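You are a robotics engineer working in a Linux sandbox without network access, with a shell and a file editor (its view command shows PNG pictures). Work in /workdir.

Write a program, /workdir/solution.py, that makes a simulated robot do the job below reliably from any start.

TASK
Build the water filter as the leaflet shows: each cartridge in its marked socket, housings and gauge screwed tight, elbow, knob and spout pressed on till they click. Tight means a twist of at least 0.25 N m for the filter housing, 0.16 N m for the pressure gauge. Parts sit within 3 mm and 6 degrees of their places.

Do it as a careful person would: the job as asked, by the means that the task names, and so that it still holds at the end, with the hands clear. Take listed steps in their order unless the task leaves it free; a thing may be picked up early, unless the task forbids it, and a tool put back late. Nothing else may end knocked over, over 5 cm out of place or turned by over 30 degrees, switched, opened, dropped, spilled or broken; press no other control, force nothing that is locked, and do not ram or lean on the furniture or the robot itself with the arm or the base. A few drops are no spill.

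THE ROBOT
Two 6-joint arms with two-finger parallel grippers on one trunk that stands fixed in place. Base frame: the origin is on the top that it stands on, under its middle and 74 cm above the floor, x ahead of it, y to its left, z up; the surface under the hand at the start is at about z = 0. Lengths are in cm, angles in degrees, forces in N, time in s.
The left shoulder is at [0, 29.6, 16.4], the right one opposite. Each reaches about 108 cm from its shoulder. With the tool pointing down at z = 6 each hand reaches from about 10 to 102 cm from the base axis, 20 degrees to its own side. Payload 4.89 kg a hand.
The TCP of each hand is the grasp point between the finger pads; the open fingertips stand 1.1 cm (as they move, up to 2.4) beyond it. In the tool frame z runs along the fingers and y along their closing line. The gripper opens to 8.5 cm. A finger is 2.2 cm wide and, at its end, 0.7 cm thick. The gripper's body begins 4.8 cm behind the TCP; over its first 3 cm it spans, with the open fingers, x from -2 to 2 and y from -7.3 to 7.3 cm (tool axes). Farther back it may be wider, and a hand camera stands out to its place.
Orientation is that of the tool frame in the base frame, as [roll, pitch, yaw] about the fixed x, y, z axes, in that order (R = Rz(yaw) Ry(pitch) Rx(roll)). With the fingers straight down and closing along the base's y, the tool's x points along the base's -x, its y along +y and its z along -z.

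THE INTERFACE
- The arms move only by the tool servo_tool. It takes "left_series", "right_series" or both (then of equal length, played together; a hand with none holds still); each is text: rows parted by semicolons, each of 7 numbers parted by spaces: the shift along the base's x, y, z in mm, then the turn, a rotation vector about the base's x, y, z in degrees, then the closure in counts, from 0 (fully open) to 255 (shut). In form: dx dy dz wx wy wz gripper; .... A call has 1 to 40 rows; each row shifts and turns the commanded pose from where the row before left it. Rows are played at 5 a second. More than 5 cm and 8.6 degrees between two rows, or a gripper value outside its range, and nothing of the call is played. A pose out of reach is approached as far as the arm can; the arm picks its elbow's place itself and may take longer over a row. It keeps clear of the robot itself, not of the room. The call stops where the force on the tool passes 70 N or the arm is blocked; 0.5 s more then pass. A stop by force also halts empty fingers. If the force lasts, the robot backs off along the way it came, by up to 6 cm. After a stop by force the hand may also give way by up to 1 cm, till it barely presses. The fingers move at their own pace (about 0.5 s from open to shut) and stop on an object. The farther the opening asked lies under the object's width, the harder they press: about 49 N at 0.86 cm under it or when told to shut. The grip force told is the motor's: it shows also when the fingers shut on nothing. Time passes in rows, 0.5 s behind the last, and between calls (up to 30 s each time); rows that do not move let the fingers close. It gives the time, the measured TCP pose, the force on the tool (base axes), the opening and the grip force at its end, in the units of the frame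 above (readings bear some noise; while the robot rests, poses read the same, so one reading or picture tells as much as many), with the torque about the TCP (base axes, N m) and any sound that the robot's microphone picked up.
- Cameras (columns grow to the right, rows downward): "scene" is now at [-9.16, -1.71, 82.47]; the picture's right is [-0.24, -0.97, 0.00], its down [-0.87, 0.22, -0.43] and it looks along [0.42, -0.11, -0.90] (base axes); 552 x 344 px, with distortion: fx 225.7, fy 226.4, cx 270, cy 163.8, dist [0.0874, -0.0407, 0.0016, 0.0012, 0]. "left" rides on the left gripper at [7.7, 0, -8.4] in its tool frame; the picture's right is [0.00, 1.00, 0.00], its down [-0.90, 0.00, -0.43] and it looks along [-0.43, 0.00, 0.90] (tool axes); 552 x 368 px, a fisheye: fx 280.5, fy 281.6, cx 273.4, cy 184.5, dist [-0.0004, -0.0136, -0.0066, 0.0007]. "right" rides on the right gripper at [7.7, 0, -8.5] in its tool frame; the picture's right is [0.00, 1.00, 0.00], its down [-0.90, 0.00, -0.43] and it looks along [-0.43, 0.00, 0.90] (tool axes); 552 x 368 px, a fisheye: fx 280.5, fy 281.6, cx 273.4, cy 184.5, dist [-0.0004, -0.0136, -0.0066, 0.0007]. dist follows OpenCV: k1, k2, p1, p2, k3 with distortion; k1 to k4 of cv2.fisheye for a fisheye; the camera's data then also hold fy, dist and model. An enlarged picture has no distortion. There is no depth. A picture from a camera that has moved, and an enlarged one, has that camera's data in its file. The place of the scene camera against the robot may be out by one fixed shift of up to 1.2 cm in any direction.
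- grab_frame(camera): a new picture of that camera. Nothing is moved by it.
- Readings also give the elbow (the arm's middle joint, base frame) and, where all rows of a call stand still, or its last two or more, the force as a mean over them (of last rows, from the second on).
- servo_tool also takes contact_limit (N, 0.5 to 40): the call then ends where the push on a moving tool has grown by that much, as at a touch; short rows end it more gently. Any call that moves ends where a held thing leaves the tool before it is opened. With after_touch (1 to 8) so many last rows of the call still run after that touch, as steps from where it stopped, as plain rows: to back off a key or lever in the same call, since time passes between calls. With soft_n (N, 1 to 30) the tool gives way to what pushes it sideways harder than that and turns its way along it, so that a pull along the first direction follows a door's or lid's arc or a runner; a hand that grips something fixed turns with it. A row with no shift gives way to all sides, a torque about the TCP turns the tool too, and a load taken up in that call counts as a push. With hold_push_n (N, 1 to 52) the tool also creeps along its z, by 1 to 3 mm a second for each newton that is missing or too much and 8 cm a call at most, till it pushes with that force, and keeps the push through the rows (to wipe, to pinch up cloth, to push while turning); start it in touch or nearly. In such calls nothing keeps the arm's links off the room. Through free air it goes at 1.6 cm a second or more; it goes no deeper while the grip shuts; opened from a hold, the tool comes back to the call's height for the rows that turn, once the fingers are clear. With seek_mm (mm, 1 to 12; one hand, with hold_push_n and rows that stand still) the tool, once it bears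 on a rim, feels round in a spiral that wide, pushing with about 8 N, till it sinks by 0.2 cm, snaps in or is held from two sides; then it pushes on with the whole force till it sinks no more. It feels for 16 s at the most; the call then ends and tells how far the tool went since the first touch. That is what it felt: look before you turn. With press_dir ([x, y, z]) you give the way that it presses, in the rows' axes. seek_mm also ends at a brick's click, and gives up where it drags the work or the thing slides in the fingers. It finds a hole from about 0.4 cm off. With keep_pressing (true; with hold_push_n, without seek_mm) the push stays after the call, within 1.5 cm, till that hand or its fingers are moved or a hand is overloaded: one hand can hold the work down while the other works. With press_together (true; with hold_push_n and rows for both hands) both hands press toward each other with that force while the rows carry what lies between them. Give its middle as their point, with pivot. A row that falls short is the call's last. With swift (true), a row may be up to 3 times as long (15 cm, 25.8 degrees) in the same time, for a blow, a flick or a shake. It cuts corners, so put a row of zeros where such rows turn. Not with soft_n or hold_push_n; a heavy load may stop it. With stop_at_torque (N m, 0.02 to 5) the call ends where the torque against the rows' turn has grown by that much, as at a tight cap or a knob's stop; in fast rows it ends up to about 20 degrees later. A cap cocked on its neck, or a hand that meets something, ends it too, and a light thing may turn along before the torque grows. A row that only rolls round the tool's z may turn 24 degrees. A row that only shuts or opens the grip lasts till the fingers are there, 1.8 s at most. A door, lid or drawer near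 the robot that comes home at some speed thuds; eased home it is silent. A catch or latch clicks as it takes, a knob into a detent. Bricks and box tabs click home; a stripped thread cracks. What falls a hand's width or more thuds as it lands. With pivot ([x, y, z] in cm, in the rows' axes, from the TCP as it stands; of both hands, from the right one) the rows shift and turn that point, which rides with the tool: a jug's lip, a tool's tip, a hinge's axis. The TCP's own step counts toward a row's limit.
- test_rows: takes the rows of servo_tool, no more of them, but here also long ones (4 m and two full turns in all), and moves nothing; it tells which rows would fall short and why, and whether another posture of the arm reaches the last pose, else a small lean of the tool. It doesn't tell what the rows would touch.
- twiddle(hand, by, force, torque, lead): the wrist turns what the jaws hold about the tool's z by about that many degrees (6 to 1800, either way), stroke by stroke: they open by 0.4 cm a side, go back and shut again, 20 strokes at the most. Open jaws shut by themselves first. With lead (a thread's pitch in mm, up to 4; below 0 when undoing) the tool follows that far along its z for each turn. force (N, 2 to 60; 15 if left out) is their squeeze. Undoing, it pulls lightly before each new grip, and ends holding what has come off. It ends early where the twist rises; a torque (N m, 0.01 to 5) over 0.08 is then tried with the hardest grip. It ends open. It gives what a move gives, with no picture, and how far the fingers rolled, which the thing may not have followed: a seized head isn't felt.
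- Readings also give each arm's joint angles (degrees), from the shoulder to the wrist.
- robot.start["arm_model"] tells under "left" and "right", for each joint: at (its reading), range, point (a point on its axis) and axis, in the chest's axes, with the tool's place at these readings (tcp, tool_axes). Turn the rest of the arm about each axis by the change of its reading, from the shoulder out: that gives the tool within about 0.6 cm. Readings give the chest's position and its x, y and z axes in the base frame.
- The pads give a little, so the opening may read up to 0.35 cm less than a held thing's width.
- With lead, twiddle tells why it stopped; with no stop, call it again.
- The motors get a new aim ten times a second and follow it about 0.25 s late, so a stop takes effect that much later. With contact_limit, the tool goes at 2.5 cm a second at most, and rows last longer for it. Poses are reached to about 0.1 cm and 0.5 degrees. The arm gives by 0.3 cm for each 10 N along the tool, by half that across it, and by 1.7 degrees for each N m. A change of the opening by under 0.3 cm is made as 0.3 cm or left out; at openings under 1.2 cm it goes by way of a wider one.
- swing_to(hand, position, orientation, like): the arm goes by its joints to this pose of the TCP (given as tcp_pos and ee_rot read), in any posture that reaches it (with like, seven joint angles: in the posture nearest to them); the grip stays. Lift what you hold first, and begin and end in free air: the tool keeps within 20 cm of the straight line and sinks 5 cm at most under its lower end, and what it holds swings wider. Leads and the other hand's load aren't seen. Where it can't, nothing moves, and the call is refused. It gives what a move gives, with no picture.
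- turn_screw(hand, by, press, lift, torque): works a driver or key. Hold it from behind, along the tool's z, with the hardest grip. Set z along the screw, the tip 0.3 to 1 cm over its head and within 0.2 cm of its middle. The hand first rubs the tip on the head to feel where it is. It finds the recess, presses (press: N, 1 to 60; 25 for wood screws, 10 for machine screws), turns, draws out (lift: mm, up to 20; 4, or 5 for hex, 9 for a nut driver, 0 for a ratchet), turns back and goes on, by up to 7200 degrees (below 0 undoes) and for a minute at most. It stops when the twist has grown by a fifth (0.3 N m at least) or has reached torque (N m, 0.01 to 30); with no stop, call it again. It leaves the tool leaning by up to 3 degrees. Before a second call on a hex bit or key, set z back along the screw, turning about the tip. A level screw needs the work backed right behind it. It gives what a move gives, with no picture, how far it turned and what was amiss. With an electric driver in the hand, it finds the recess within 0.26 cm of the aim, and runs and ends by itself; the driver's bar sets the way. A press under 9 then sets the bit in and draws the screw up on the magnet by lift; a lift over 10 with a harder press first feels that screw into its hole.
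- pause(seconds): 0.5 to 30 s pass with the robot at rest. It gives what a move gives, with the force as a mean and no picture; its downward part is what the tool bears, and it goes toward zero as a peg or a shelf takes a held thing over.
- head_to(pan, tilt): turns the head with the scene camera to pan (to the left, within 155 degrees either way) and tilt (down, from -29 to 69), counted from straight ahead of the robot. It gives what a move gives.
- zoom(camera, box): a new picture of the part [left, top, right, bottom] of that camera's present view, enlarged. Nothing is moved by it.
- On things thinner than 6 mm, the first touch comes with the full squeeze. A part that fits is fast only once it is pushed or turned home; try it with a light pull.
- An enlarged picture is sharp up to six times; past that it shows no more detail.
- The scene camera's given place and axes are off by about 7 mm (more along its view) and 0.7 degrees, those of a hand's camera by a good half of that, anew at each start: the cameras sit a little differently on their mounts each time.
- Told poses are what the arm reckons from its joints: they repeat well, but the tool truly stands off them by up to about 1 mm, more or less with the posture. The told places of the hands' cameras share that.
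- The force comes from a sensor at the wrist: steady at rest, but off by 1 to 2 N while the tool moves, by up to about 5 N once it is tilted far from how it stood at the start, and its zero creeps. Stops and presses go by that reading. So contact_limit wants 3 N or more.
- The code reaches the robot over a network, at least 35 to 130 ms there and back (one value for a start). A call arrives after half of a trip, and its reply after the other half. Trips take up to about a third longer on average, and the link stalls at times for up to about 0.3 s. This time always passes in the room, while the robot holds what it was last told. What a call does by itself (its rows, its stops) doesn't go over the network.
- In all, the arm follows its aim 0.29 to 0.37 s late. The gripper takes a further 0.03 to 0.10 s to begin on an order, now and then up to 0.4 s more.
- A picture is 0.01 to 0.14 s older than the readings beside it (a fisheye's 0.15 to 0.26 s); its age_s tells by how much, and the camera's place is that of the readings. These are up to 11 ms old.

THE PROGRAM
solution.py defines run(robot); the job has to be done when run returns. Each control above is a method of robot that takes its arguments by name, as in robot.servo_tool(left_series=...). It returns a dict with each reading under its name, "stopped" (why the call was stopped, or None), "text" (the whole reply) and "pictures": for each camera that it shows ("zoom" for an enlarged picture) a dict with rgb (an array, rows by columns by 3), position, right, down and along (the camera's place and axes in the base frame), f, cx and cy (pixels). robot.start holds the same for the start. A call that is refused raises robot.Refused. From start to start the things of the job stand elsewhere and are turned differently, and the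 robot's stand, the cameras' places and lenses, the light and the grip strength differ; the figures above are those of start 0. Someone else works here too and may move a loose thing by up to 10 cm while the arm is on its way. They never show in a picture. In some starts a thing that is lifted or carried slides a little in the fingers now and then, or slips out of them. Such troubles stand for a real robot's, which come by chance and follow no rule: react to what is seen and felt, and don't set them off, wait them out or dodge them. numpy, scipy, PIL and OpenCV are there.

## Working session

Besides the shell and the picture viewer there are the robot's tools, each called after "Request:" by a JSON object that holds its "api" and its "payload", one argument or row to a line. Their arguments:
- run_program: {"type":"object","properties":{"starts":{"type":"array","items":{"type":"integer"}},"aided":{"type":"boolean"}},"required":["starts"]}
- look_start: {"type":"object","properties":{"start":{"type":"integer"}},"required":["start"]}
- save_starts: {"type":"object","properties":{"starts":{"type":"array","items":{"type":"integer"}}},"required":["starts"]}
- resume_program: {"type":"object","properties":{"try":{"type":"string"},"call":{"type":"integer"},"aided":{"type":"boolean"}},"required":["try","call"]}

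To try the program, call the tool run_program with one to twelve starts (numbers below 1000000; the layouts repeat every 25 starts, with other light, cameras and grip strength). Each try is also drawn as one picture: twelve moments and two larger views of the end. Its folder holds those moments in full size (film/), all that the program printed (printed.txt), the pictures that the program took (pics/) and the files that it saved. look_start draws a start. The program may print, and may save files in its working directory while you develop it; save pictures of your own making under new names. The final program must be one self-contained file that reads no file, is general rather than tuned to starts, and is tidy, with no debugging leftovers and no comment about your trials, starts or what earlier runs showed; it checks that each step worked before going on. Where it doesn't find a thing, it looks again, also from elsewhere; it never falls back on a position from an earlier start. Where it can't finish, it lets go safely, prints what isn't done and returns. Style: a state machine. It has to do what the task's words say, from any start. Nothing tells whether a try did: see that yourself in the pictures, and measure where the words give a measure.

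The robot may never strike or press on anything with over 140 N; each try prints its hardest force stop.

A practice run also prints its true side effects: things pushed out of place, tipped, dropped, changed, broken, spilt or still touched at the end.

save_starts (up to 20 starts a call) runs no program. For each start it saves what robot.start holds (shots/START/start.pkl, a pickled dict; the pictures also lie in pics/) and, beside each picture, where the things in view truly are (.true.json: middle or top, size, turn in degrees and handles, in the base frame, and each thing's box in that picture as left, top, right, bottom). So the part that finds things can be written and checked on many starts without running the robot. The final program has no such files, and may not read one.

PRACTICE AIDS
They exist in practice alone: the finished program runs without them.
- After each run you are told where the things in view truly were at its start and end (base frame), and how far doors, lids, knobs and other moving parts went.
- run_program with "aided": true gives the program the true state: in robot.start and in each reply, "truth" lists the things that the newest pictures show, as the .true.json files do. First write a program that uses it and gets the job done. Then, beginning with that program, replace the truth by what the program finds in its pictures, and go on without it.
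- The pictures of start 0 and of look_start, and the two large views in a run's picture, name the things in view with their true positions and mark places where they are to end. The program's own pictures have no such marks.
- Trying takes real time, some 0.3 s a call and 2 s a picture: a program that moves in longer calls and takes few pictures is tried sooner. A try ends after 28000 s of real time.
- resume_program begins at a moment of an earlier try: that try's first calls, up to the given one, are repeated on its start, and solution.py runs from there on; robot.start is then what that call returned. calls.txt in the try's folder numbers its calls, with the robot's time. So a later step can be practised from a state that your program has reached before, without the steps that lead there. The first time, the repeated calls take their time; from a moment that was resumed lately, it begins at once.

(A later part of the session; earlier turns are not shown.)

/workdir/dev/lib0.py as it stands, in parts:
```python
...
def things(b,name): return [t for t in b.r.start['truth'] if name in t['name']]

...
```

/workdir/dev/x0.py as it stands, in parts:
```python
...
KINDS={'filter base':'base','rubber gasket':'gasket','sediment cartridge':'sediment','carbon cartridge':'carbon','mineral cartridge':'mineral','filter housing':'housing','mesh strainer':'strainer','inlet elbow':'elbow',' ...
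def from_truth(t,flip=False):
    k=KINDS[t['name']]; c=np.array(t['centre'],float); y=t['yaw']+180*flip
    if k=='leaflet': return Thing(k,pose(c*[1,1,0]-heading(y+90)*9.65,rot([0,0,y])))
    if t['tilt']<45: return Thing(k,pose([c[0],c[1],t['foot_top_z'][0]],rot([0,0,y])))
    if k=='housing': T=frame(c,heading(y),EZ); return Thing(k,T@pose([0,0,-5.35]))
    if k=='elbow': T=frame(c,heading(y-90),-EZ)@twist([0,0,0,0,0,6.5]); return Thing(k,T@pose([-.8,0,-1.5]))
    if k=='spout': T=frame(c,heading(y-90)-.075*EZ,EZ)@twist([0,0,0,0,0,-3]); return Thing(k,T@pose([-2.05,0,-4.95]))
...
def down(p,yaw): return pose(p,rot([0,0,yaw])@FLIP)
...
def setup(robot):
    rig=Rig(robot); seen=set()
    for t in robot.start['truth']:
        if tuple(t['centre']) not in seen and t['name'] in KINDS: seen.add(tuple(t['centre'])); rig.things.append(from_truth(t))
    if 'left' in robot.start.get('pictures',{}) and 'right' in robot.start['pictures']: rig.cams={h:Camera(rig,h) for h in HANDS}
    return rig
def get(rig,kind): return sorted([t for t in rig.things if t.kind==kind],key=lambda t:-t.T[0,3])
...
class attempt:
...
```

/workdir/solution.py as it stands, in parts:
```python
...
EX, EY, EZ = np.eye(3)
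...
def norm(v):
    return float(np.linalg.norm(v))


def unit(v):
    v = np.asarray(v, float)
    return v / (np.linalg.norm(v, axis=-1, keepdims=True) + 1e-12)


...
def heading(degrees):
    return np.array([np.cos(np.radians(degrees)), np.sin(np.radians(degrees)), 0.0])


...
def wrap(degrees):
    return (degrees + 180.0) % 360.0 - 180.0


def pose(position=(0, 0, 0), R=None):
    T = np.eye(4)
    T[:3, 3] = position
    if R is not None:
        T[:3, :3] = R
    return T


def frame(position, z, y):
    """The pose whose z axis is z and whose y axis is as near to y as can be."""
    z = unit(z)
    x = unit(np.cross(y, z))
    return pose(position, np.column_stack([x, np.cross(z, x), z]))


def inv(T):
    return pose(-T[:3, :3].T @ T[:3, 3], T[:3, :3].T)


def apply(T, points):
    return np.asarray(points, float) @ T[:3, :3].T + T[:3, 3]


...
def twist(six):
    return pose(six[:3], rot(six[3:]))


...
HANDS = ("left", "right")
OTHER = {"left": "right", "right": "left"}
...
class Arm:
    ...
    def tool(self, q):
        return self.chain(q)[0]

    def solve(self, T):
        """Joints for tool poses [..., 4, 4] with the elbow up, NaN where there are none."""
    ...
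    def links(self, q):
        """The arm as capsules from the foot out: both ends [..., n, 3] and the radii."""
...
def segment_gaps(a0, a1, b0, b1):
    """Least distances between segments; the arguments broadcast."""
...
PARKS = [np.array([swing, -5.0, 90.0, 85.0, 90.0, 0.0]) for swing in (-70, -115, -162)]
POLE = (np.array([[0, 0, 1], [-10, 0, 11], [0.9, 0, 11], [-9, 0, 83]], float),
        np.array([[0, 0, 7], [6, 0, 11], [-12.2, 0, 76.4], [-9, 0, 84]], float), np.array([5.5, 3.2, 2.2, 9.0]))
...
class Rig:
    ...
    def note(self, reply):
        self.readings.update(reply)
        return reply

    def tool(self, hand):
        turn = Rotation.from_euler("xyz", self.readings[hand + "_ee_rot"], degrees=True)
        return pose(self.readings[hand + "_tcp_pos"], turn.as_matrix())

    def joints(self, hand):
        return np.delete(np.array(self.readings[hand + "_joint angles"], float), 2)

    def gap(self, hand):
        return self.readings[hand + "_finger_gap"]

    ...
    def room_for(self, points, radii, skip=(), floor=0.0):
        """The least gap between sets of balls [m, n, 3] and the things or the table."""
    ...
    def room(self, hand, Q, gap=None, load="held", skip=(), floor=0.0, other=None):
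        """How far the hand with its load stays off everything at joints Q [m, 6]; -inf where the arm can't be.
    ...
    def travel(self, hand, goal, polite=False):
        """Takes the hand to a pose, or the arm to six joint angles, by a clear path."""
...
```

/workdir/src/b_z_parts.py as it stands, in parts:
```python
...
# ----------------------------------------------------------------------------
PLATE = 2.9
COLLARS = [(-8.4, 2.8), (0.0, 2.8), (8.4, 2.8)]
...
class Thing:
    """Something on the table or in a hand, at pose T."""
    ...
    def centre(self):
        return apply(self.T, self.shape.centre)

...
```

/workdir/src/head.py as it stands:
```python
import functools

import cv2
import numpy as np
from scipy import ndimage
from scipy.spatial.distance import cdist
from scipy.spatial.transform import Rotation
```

View /workdir/start0/pics/000_scene.png

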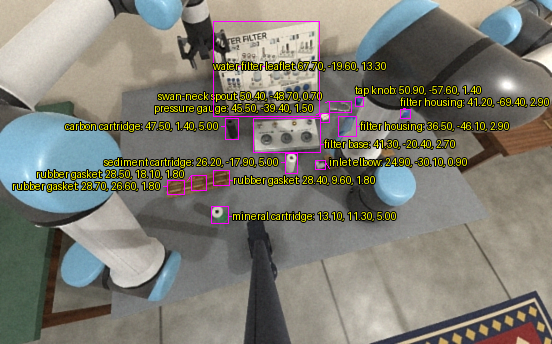

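```bash
cd /workdir; python3 - <<'E'
import pickle,json
s=pickle.load(open('shots/0/start.pkl','rb'))
print(s.keys())
import glob
f=glob.glob('shots/0/**/*.true.json',recursive=True); print(f)
for t in json.load(open([x for x in f if 'scene' in x][0])): print(t)
E
ls runs; cat dev/meas.py; cat dev/mont.py dev/last.sh dev/build.sh
```

```text
dict_keys(['stopped', 'text', 'time', 'left_tcp_pos', 'left_ee_rot', 'left_force', 'left_ft_torque', 'left_finger_gap', 'left_grasp_force', 'left_joint angles', 'left_elbow', 'right_tcp_pos', 'right_ee_rot', 'right_force', 'right_ft_torque', 'right_finger_gap', 'right_grasp_force', 'right_joint angles', 'right_elbow', 'chest position', 'chest axes', 'head pan, tilt', 'pictures', 'arm_model'])
['shots/0/pics/000_scene.true.json', 'shots/0/pics/000_right.true.json', 'shots/0/pics/000_left.true.json']
time_s
things
002_start1
004_start2
005_start2
006_start20
007_start20
008_start4
009_start9
010_start14
011_start4
012_start9
013_start9
014_start9
015_start9
016_start14
017_start9
018_start0
019_start0
020_start0
# measuring tool: per-circle / per-line fits with hand-eye bundle
import pickle,sys
for f in ('head','a_geometry','b_shapes'): exec(open(f'/workdir/src/{f}.py').read())
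from scipy.optimize import least_squares
def camT(p): 
    R=np.column_stack([p['right'],p['down'],p['along']]); U,_,V=np.linalg.svd(R); return pose(p['position'],U@V)
def proj(p,T,P):
    X=apply(inv(T),P); return X[:,:2]/X[:,2:]*p['f']+[p['cx'],p['cy']]
def edges(p,T,P,Tn,R):
    im=p.get('im')
    if im is None: im=p['im']=cv2.GaussianBlur(p['rgb'].astype(np.float32),(0,0),.8)
    u=proj(p,T,P); t=unit(proj(p,T,P+.01*Tn)-u); n=t[:,::-1]*[1,-1]
    s=np.arange(-R-1,R+1.01,.5)
    v=0
    for k in (-1.5,0,1.5):
        g=(u[:,None]+n[:,None]*s[None,:,None]+t[:,None]*k).astype(np.float32)
        v=v+cv2.remap(im,g[...,0],g[...,1],cv2.INTER_LINEAR,borderMode=cv2.BORDER_REPLICATE)/3
    d=np.linalg.norm(v[:,2:]-v[:,:-2],axis=2); s=s[1:-1]
    pk=(d[:,1:-1]>=d[:,:-2])&(d[:,1:-1]>d[:,2:])
    sc=np.where(pk,d[:,1:-1],0)*np.exp(-.5*(s[1:-1]/(R*.8))**2); k=sc.argmax(1)+1; i=np.arange(len(u))
    a,b,c=d[i,k-1],d[i,k],d[i,k+1]; off=s[k]+.5*np.clip(.5*(a-c)/(a-2*b+c-1e-9),-1,1)
    ok=(sc.max(1)>4)&(u>5).all(1)&(u[:,0]<p['rgb'].shape[1]-5)&(u[:,1]<p['rgb'].shape[0]-5)
    return u+n*off[:,None],n,ok
def visible(shape,To,T,P,Tn,f):
    eye=apply(inv(To),T[:3,3]); r=P-eye; d=np.linalg.norm(r,axis=1); r=unit(r); n=unit(np.cross(r,Tn))
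    A=shape.cast(eye,unit(r+n*1.2/f)); B=shape.cast(eye,unit(r-n*1.2/f))
    near=(np.abs(A[0]-d)<.35)|(np.abs(B[0]-d)<.35)
    front=np.minimum(A[0],B[0])>d-.35
    diff=(A[1]!=B[1])|(np.abs((A[2]*B[2]).sum(1))<.8)|(np.abs(np.nan_to_num(A[0]-B[0],nan=0,posinf=9,neginf=9))>.4)
    return near&front&diff
def bundle(pics,make,dims,free,To,delta,freepose=(0,1,5),freecam=True,radii=(12,8,5,3,2,2),spacing=.25,hands=None,verbose=True):
    dims=dict(dims)
    for R in radii:
        sh=make(dims); obs=[]
        for p in pics:
            T=camT(p)@delta; eye=apply(inv(To),T[:3,3]); P,Tn=sh.outline(eye,spacing)
            with np.errstate(all='ignore'): vis=visible(sh,To,T,P,Tn,p['f'])
            q,n,ok=edges(p,T,apply(To,P),Tn@To[:3,:3].T,R); ok&=vis
            # derivative of the points by the dims
            D=[]
            for k in free:
                for e in (1e-4,-1e-4):
                    d2=dict(dims); d2[k]+=e; P2,_=make(d2).outline(eye,spacing)
                    if len(P2)==len(P): D.append(((P2-P)/e)[ok]); break
                else: D.append(0*P[ok])
            obs.append((p,P[ok],np.array(D).reshape(len(free),ok.sum(),3),q[ok],n[ok]))
        def un(x):
            s=np.zeros(6); s[list(freepose)]=x[6:6+len(freepose)]
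            return delta@twist(x[:6]*freecam),pose(To[:3,3]+s[:3],rot(s[3:])@To[:3,:3]),x[6+len(freepose):]
        def res(x):
            dl,T2,dd=un(x)
            return np.concatenate([((proj(p,camT(p)@dl,apply(T2,P+np.tensordot(dd,D,1)))-q)*n).sum(1) for p,P,D,q,n in obs]+[x*.3])
        r=least_squares(res,np.zeros(6+len(freepose)+len(free)),loss='cauchy',f_scale=max(.6,R/4),max_nfev=12)
        delta,To,dd=un(r.x)
        for k,v in zip(free,dd): dims[k]+=v
        if verbose: print(R,'n',len(r.fun),'med',np.median(np.abs(r.fun)).round(2),'delta',delta[:3,3].round(2),rotvec(delta[:3,:3]).round(2),'pose',To[:3,3].round(2),rotvec(To[:3,:3]).round(2))
    return dims,To,delta
def draw(pics,sh,To,delta,cols=3,S=1.3,spacing=.12):
    ims=[]
    for p in pics:
        T=camT(p)@delta; eye=apply(inv(To),T[:3,3]); P,Tn=sh.outline(eye,spacing)
        with np.errstate(all='ignore'): vis=visible(sh,To,T,P,Tn,p['f'])
        im=cv2.resize((255*(p['rgb'][...,::-1]/255.)**.7).astype(np.uint8),(int(552*S),int(552*S)),interpolation=cv2.INTER_CUBIC)
        sx=552*S/p['rgb'].shape[1]; sy=552*S/p['rgb'].shape[0]
        for u in (proj(p,T,apply(To,P[vis]))+.5)*[sx,sy]-.5: cv2.circle(im,(int(round(u[0])),int(round(u[1]))),0,(0,0,255),1)
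        ims.append(im)
    while len(ims)%cols: ims.append(ims[0]*0)
    cv2.imwrite('/tmp/m.png',np.vstack([np.hstack(ims[i:i+cols]) for i in range(0,len(ims),cols)]))
import cv2,numpy as np,sys,glob
# mont.py run cols height ids...
run=sys.argv[1]; cols=int(sys.argv[2]); H=int(sys.argv[3])
d=glob.glob(f'/workdir/runs/{int(run):03d}_*')[0]
ids=[]
for a in sys.argv[4:]:
    if '-' in a:
        x,y=a.split('-'); ids+=list(range(int(x),int(y)+1))
    else: ids.append(int(a))
ims=[]
for i in ids:
    for f in sorted(glob.glob(f'{d}/pics/{i:03d}_*.png')):
        im=cv2.imread(f); s=H/im.shape[0]
        im=cv2.resize(im,(int(im.shape[1]*s),H),interpolation=cv2.INTER_AREA if s<1 else cv2.INTER_CUBIC)
        cv2.putText(im,str(i),(3,15),0,.5,(0,255,255),1); ims.append(im)
rows=[np.hstack(ims[i:i+cols]) for i in range(0,len(ims),cols)]
W=max(r.shape[1] for r in rows)
cv2.imwrite('/tmp/m.png',np.vstack([np.pad(r,((0,0),(0,W-r.shape[1]),(0,0))) for r in rows]))
#!/bin/bash
d=$(ls -d /workdir/runs/* | tail -1); echo $d; cut -c1-${1:-260} $d/printed.txt; ls $d/pics | grep zoom.png | cut -d_ -f1 | tr '\n' ' '
#!/bin/bash
# build.sh out extra...
cd /workdir; out=$1; shift
cat src/head.py src/[a-g]_*.py "$@" > $out
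```

```bash
cd /workdir; sed -i 's/^PLATE = 2.9/PLATE = 3.0/' src/b_z_parts.py
cat > src/e_views.py <<'E'


# ----------------------------------------------------------------------------
# Seeing: the hands' cameras and their enlarged pictures
# ----------------------------------------------------------------------------
def sight_line(azimuth, slant):
    """A direction that leans by so many degrees from straight down."""
    return heading(azimuth) * np.sin(np.radians(slant)) - EZ * np.cos(np.radians(slant))


SIGHTS = np.array([-EZ] + [sight_line(azimuth, slant) for slant in (12, 24, 36, 48, 62) for azimuth in range(0, 360, 30)])


def camera_pose(picture):
    return frame(picture["position"], picture["along"], picture["down"])


class Camera:
    """A hand's camera. Its error is the correction of its told place, in the tool frame."""

    def __init__(self, rig, hand):
        self.rig, self.hand = rig, hand
        self.lens = rig.robot.start["pictures"][hand]
        self.place = inv(rig.tool(hand)) @ camera_pose(self.lens)
        self.error = np.eye(4)
        raised = twist([0, 0, 0, -11, 0, 0]) @ inv(self.place)  # the fingers fill the picture's lower part
        self.aims = np.array([[frame((0, 0, 0), sight, heading(yaw)) @ raised for yaw in range(0, 360, 30)] for sight in SIGHTS])

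    def vantage(self, point, distance, wanted, yaw=None, skip=()):
        """The cost and the joints of the best posture that shows a point from about the wanted side, or None."""
        rig, hand = self.rig, self.hand
        eyes = point - distance * SIGHTS
        T = self.aims.copy()
        T[..., :3, 3] += eyes[:, None]
        Q = rig.arms[hand].solve(T)
        cost = np.degrees(np.arccos(np.clip(SIGHTS @ unit(wanted), -1, 1)))[:, None] + np.abs(Q - rig.joints(hand)).sum(-1) / 40
        if yaw is not None:
            cost += np.abs(wrap(np.arange(0, 360, 30) - yaw)) / 4
        line = point - np.linspace(4, distance, 24)[:, None] * SIGHTS[:, None]
        cost[rig.room_for(line, 0.0, skip, floor=-9) < 0.8] += 60
        order = np.argsort(cost, axis=None)[:np.isfinite(cost).sum()]
        other = rig.joints(OTHER[hand]) if rig.load[OTHER[hand]] else PARKS[-1]
        for first in range(0, len(order), 24):
            batch = np.unravel_index(order[first:first + 24], cost.shape)
            a, b, r = rig.arms[hand].links(Q[batch])
            good = rig.room(hand, Q[batch], other=other) > 2.5
            ends = eyes[batch[0], None] + 6 * SIGHTS[batch[0], None], point - 3 * SIGHTS[batch[0], None]
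            good &= (segment_gaps(*ends, a[:, :8], b[:, :8]) - r[:8] > 1.5).all(1)
            good &= (segment_gaps(*ends, POLE[0], POLE[1]) - POLE[2] > 1.5).all(1)
            if rig.load[OTHER[hand]]:
                good &= rig.room(hand, Q[batch]) > 2.5
            if good.any():
                return cost[batch][good.argmax()], Q[batch][good.argmax()]
        return None

    def view(self, point, size):
        """An enlarged picture of a square of this size round a point."""
        x, y, z = local = apply(inv(self.rig.tool(self.hand) @ self.error @ self.place), point)
        lens, off_axis = self.lens, np.arctan2(np.hypot(x, y), z)
        height, width = lens["rgb"].shape[:2]
        middle = np.array([lens["cx"], lens["cy"]]) + lens["f"] * off_axis * unit([x, y])
        half = min(max(lens["f"] * np.arctan(size / 2 / norm(local)), 40), height / 2 - 1)
        middle = np.clip(middle, half, [width - half, height - half])
        box = [int(v) for v in (*(middle - half), *(middle - half + int(2 * half)))]
        return View(self.rig.note(self.rig.robot.zoom(camera=self.hand, box=box))["pictures"]["zoom"], self)


class View:
    """A picture without distortion, and how the robot stood when it was taken."""

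    def __init__(self, picture, camera):
        rig = camera.rig
        self.camera, self.rgb = camera, picture["rgb"]
        self.f, self.middle = picture["f"], np.array([picture["cx"], picture["cy"]])
        self.tools = {hand: rig.tool(hand) for hand in HANDS}
        self.gaps = {hand: rig.gap(hand) for hand in HANDS}
        self.links = {hand: rig.arms[hand].links(rig.joints(hand)) for hand in HANDS}
        self.told = inv(self.tools[camera.hand]) @ camera_pose(picture)

    @property
    def T(self):
        return self.tools[self.camera.hand] @ self.camera.error @ self.told
E
cat > dev/x3.py <<'E'
def run(robot):
    rig=setup(robot); data=[]; T0=robot.start['truth']
    rig.things.append(Thing('rest',pose([0,0,-30])))
    def shot(h,p,size,tag):
        rig.note(robot.pause(seconds=.5)) if False else None
        v=rig.cams[h].view(p,size)
        data.append(dict(tag=tag,hand=h,jpg=cv2.imencode('.png',v.rgb)[1],f=v.f,middle=v.middle,tools=v.tools,gaps=v.gaps,links=v.links,told=v.told,truth=rig.readings.get('truth'),p=p))
        for t in rig.readings.get('truth') or []:
            if t['name'] in KINDS and not any(norm(np.array(t['centre'])-x.centre)<3 and x.kind==KINDS[t['name']] for x in rig.things) and 'leaflet' not in t['name']: rig.things.append(from_truth(t))
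    def look(hs,p,d,want,size,tag,yaw=None,skip=()):
        with attempt():
            c=[(rig.cams[h].vantage(p,d,want,yaw,skip),h) for h in hs]; c=[(v[0]+8*hs.index(h),v[1],h) for v,h in c if v]
            _,q,h=min(c,key=lambda x:x[0])
            if tag=='survey' and rig.joints(OTHER[h])[0]>-110: rig.travel(OTHER[h],PARKS[1],polite=True)
            rig.travel(h,q); shot(h,p,size,tag)
    base=get(rig,'base')[0]
    for h,s in (('left',1),('right',-1)):
        for k,y in enumerate((62,38,13)):
            for x in (52,28,4)[::1 if k%2==0 else -1]:
                look([h],np.array([x,s*y,0.]),50,-EZ,48,'survey')
        a0=-90*s
        for az,sl,d,yaw in ((0,0,36,0),(0,0,36,180),(a0,30,30,a0+180),(a0+120,30,30,a0+300),(a0-120,30,30,a0+60)):
            look([h],base.centre,d,sight_line(az,sl),30,'cal',yaw,[base])
    for t in sorted([t for t in rig.things if t.kind not in('base','leaflet','rest')],key=lambda t:t.centre[1]):
        h='right' if t.centre[1]<0 else 'left'
        for az in (0,120): look([h,OTHER[h]],t.centre,24,sight_line(az+t.centre[0]*20,24),2*t.shape.reach+4,'close '+t.kind,None,[t])
    pickle.dump(dict(views=data,start={k:v for k,v in robot.start.items()}),open('views.pkl','wb'))
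    print('done',len(data),rig.readings['time'])
E
dev/build.sh solution.py dev/x0.py dev/x3.py; python3 -c "import solution"
```

```text
(no output)
```

Request:
{"api": "run_program", "payload": {
  "starts": [0],
  "aided": true
}}

```text
start 0: the program ran to its end; ended at 211 s after 112 calls; force stops 0; side effects: none; picture: runs/021_start0/film.png
truly, at the start (base frame, cm): filter base middle [41.3, -20.4, 2.7], turned 81.0 degrees; rubber gasket middle [28.7, 26.6, 1.8], turned -91.0 degrees; sediment cartridge middle [26.2, -17.9, 5.0], turned -105.0 degrees; rubber gasket middle [28.5, 18.1, 1.8], turned -91.0 degrees; carbon cartridge middle [47.5, 1.4, 5.0], turned 156.0 degrees; rubber gasket middle [28.4, 9.6, 1.8], turned -91.0 degrees; mineral cartridge middle [13.1, 11.3, 5.0], turned -91.0 degrees; mesh strainer middle [30.1, -8.5, 1.3], turned -175.0 degrees; filter housing middle [41.2, -69.4, 2.9], turned -111.0 degrees; filter housing middle [36.5, -46.1, 2.9], turned 141.0 degrees; filter housing middle [37.4, -58.4, 5.4], turned -84.0 degrees; inlet elbow middle [24.9, -30.1, 0.9], turned -172.0 degrees; pressure gauge middle [45.5, -39.4, 1.5], turned 65.0 degrees; tap knob middle [50.9, -57.6, 1.4], turned 79.0 degrees; swan-neck spout middle [50.4, -48.7, 0.7], turned -18.0 degrees; water filter leaflet middle [67.7, -19.6, 13.3], turned -89.0 degrees
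truly, at the end (base frame, cm): filter base middle [41.3, -20.4, 2.7], turned 81.0 degrees; rubber gasket middle [28.7, 26.6, 1.8], turned -91.0 degrees; sediment cartridge middle [26.2, -17.9, 5.0], turned -105.0 degrees; rubber gasket middle [28.5, 18.1, 1.8], turned -91.0 degrees; carbon cartridge middle [47.5, 1.4, 5.0], turned 156.0 degrees; rubber gasket middle [28.4, 9.6, 1.8], turned -91.0 degrees; mineral cartridge middle [13.1, 11.3, 5.0], turned -91.0 degrees; mesh strainer middle [30.1, -8.5, 1.3], turned -175.0 degrees; filter housing middle [41.2, -69.4, 2.9], turned -111.0 degrees; filter housing middle [36.5, -46.1, 2.9], turned 141.0 degrees; filter housing middle [37.4, -58.4, 5.4], turned -84.0 degrees; inlet elbow middle [24.9, -30.1, 0.9], turned -172.0 degrees; pressure gauge middle [45.5, -39.4, 1.5], turned 65.0 degrees; tap knob middle [50.9, -57.6, 1.4], turned 79.0 degrees; swan-neck spout middle [50.4, -48.7, 0.7], turned -18.0 degrees; gasket rest middle [28.5, 18.1, 0.8], turned -91.0 degrees
FAIL ValueError('min() iterable argument is empty') [887]
FAIL ValueError('min() iterable argument is empty') [887]
done 54 211.0
```

```bash
cd /workdir; ls runs/021_start0; ls runs/021_start0/pics | head -8; python3 dev/mont.py 21 6 300 1-26; sed -n 887p solution.py
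```

```text
calls.txt
film
film.png
pics
printed.txt
solution.py
views.pkl
000_left.json
000_left.png
000_right.json
000_right.png
000_scene.json
000_scene.png
004_zoom.json
004_zoom.png
            _,q,h=min(c,key=lambda x:x[0])
```

View /tmp/m.png

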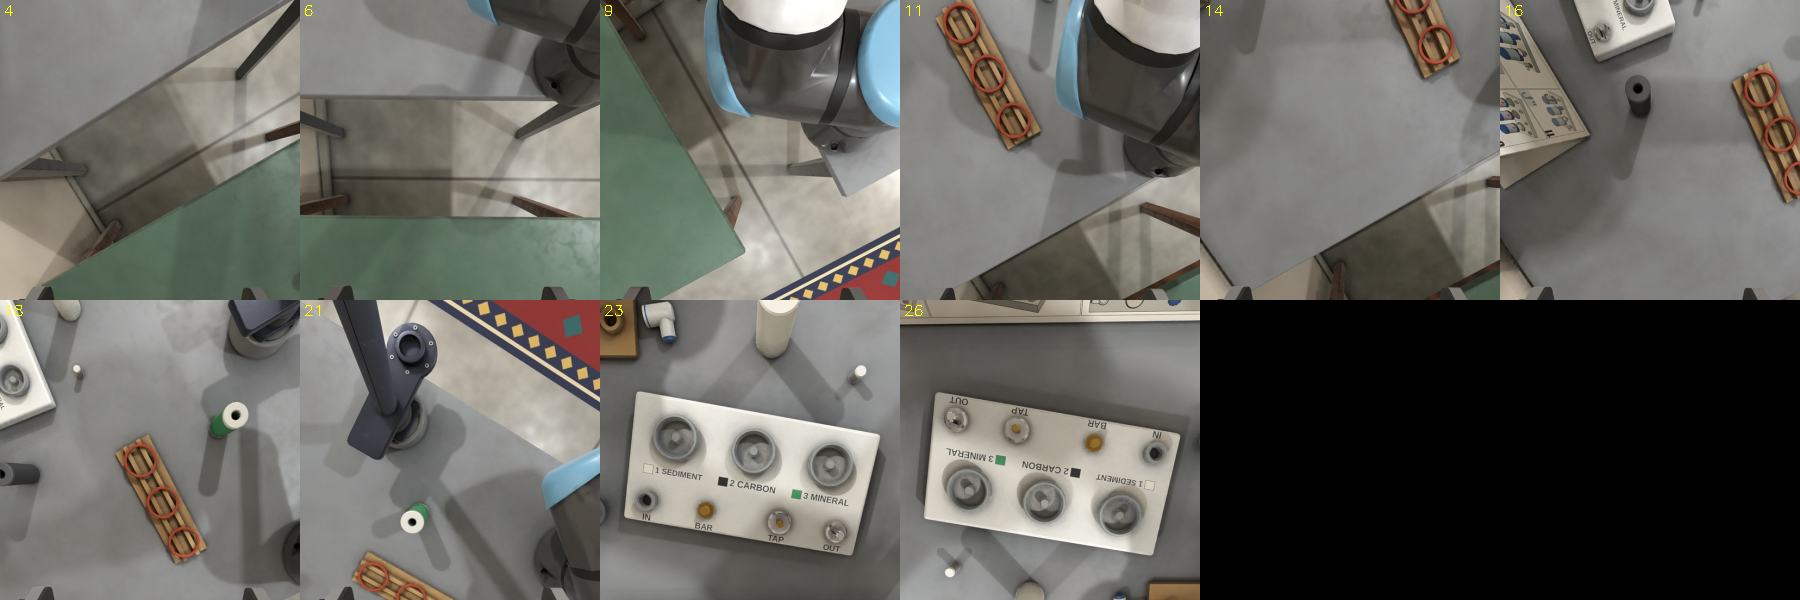

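```bash
cd /workdir; python3 dev/mont.py 21 5 380 33-56; cp /tmp/m.png /tmp/m1.png; python3 dev/mont.py 21 7 270 62-120; cat runs/021_start0/pics/004_zoom.json; ls runs/021_start0/pics | grep png | tr '\n' ' '
```

```text
{"position": [51.87, 62.0, 49.97], "right": [-0.864, 0.5035, -0.0017], "down": [0.4941, 0.8484, 0.1903], "along": [0.0972, 0.1635, -0.9817], "f": 480.6, "cx": 278.2, "cy": 407.6, "age_s": 0.188}000_left.png 000_right.png 000_scene.png 004_zoom.png 006_zoom.png 009_zoom.png 011_zoom.png 014_zoom.png 016_zoom.png 018_zoom.png 021_zoom.png 023_zoom.png 026_zoom.png 029_zoom.png 033_zoom.png 035_zoom.png 041_zoom.png 043_zoom.png 046_zoom.png 048_zoom.png 051_zoom.png 053_zoom.png 055_zoom.png 058_zoom.png 060_zoom.png 063_zoom.png 066_zoom.png 068_zoom.png 071_zoom.png 073_zoom.png 076_zoom.png 078_zoom.png 080_zoom.png 083_zoom.png 085_zoom.png 087_zoom.png 090_zoom.png 092_zoom.png 094_zoom.png 096_zoom.png 099_zoom.png 101_zoom.png 104_zoom.png 106_zoom.png 108_zoom.png 110_zoom.png 113_zoom.png 115_zoom.png 117_zoom.png 120_zoom.png 122_zoom.png 124_zoom.png 126_zoom.png 129_zoom.png 131_zoom.png 133_zoom.png 135_zoom.png 
```

View /tmp/m1.png

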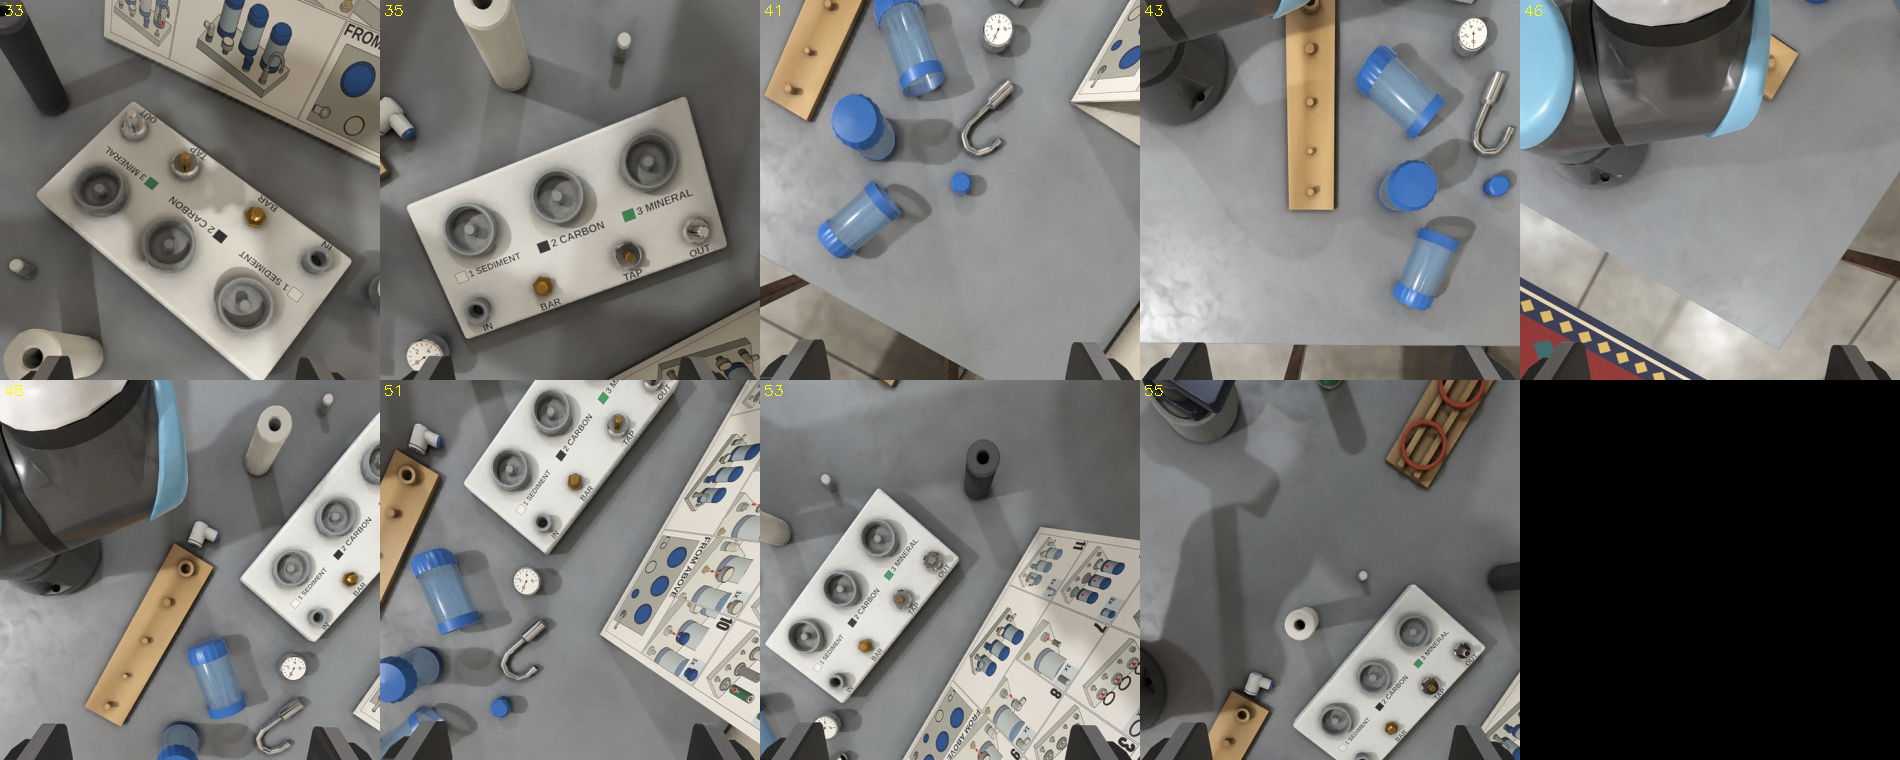

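View /tmp/m.png

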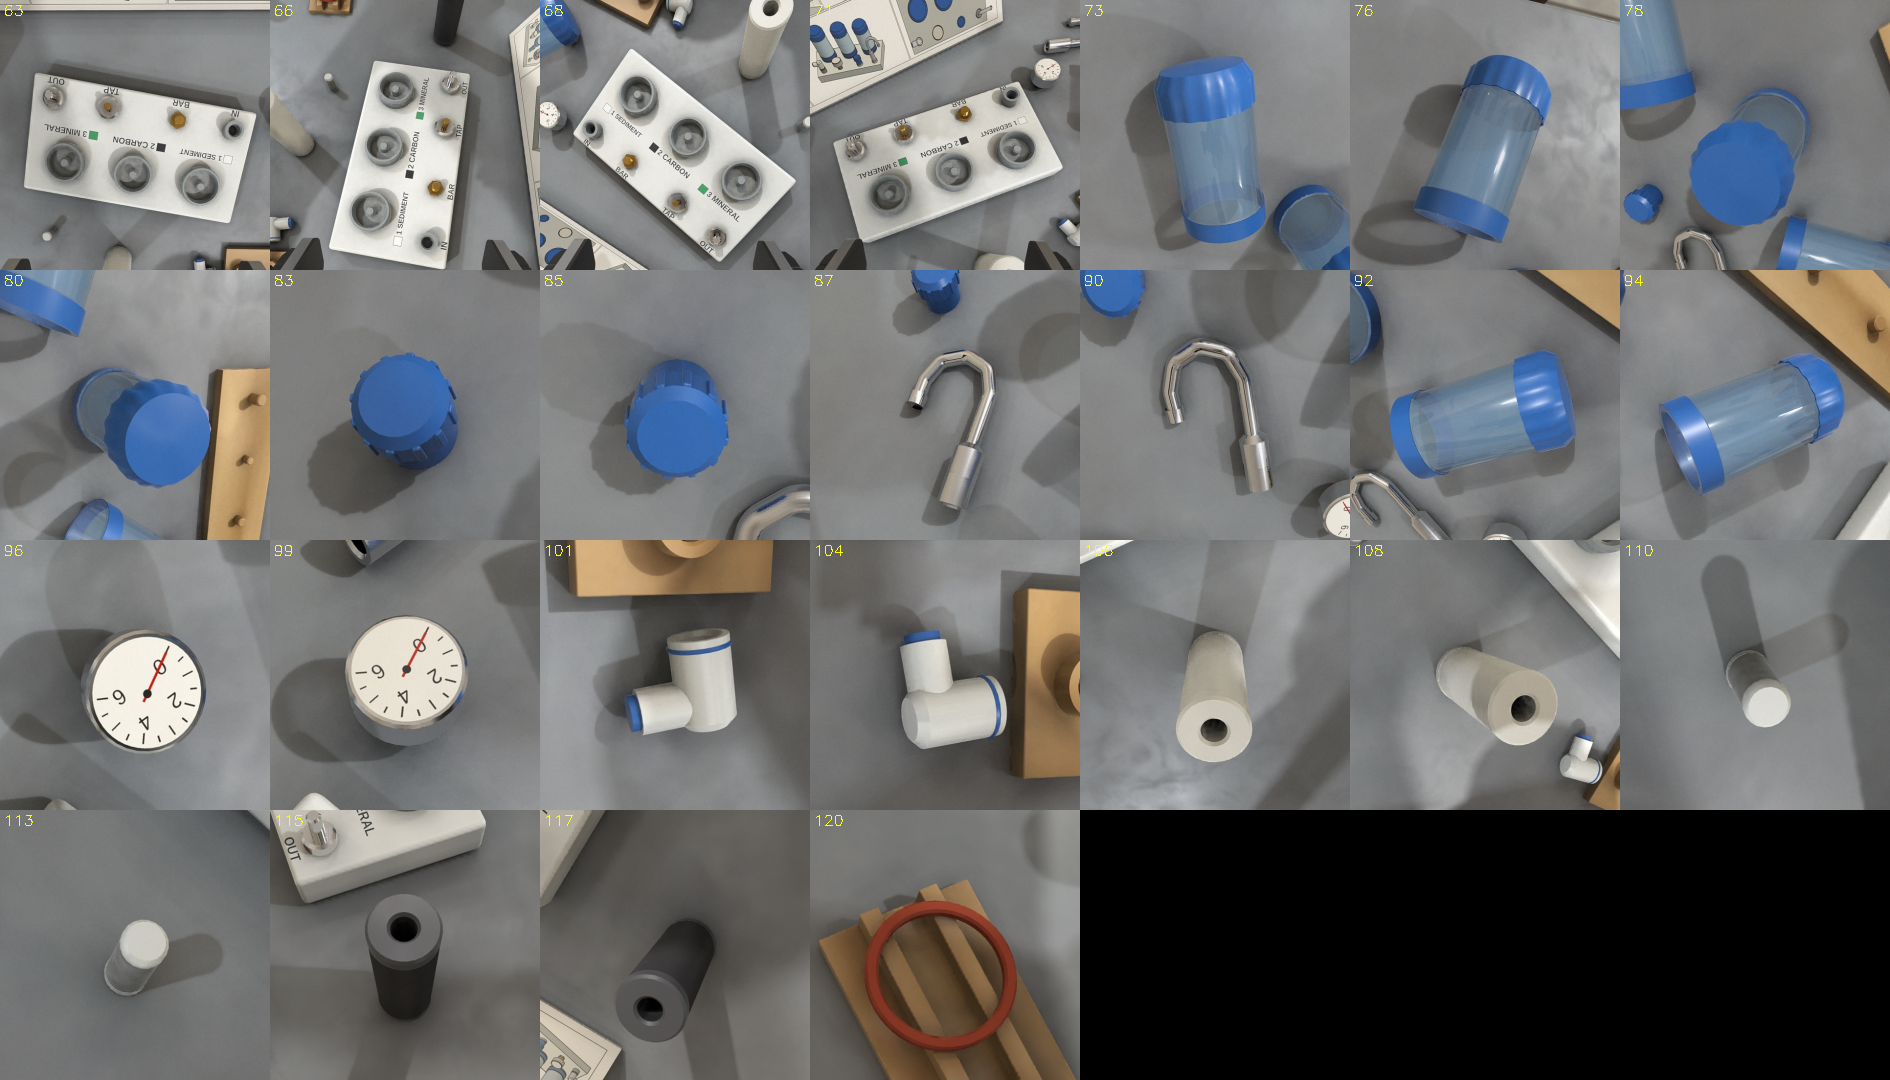

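```bash
cd /workdir; python3 - <<'E'
import json,glob
for s in range(25):
    seen={}
    for f in glob.glob(f'shots/{s}/pics/*.true.json'):
        for t in json.load(open(f))['things']: seen[(t['name'],tuple(t['centre']))]=t
    odd=[(t['name'].split()[-1],t['foot_top_z'][0],t['tilt']) for t in seen.values() if t['foot_top_z'][0]>.3 and 'gasket' not in t['name'] or ('spout' in t['name'] and abs(t['tilt']-90)>6)]
    print(s,odd,end='; ')
E
```

```text
0 []; 1 []; 2 []; 3 [('elbow', 0.7, 90)]; 4 [('elbow', 0.7, 90)]; 5 []; 6 []; 7 [('spout', 0.6, 90)]; 8 []; 9 []; 10 []; 11 []; 12 [('gauge', 1.0, 0)]; 13 [('spout', 0.5, 90)]; 14 []; 15 []; 16 []; 17 []; 18 [('strainer', 1.0, 0)]; 19 []; 20 []; 21 [('knob', 1.0, 0)]; 22 []; 23 []; 24 []; 
```

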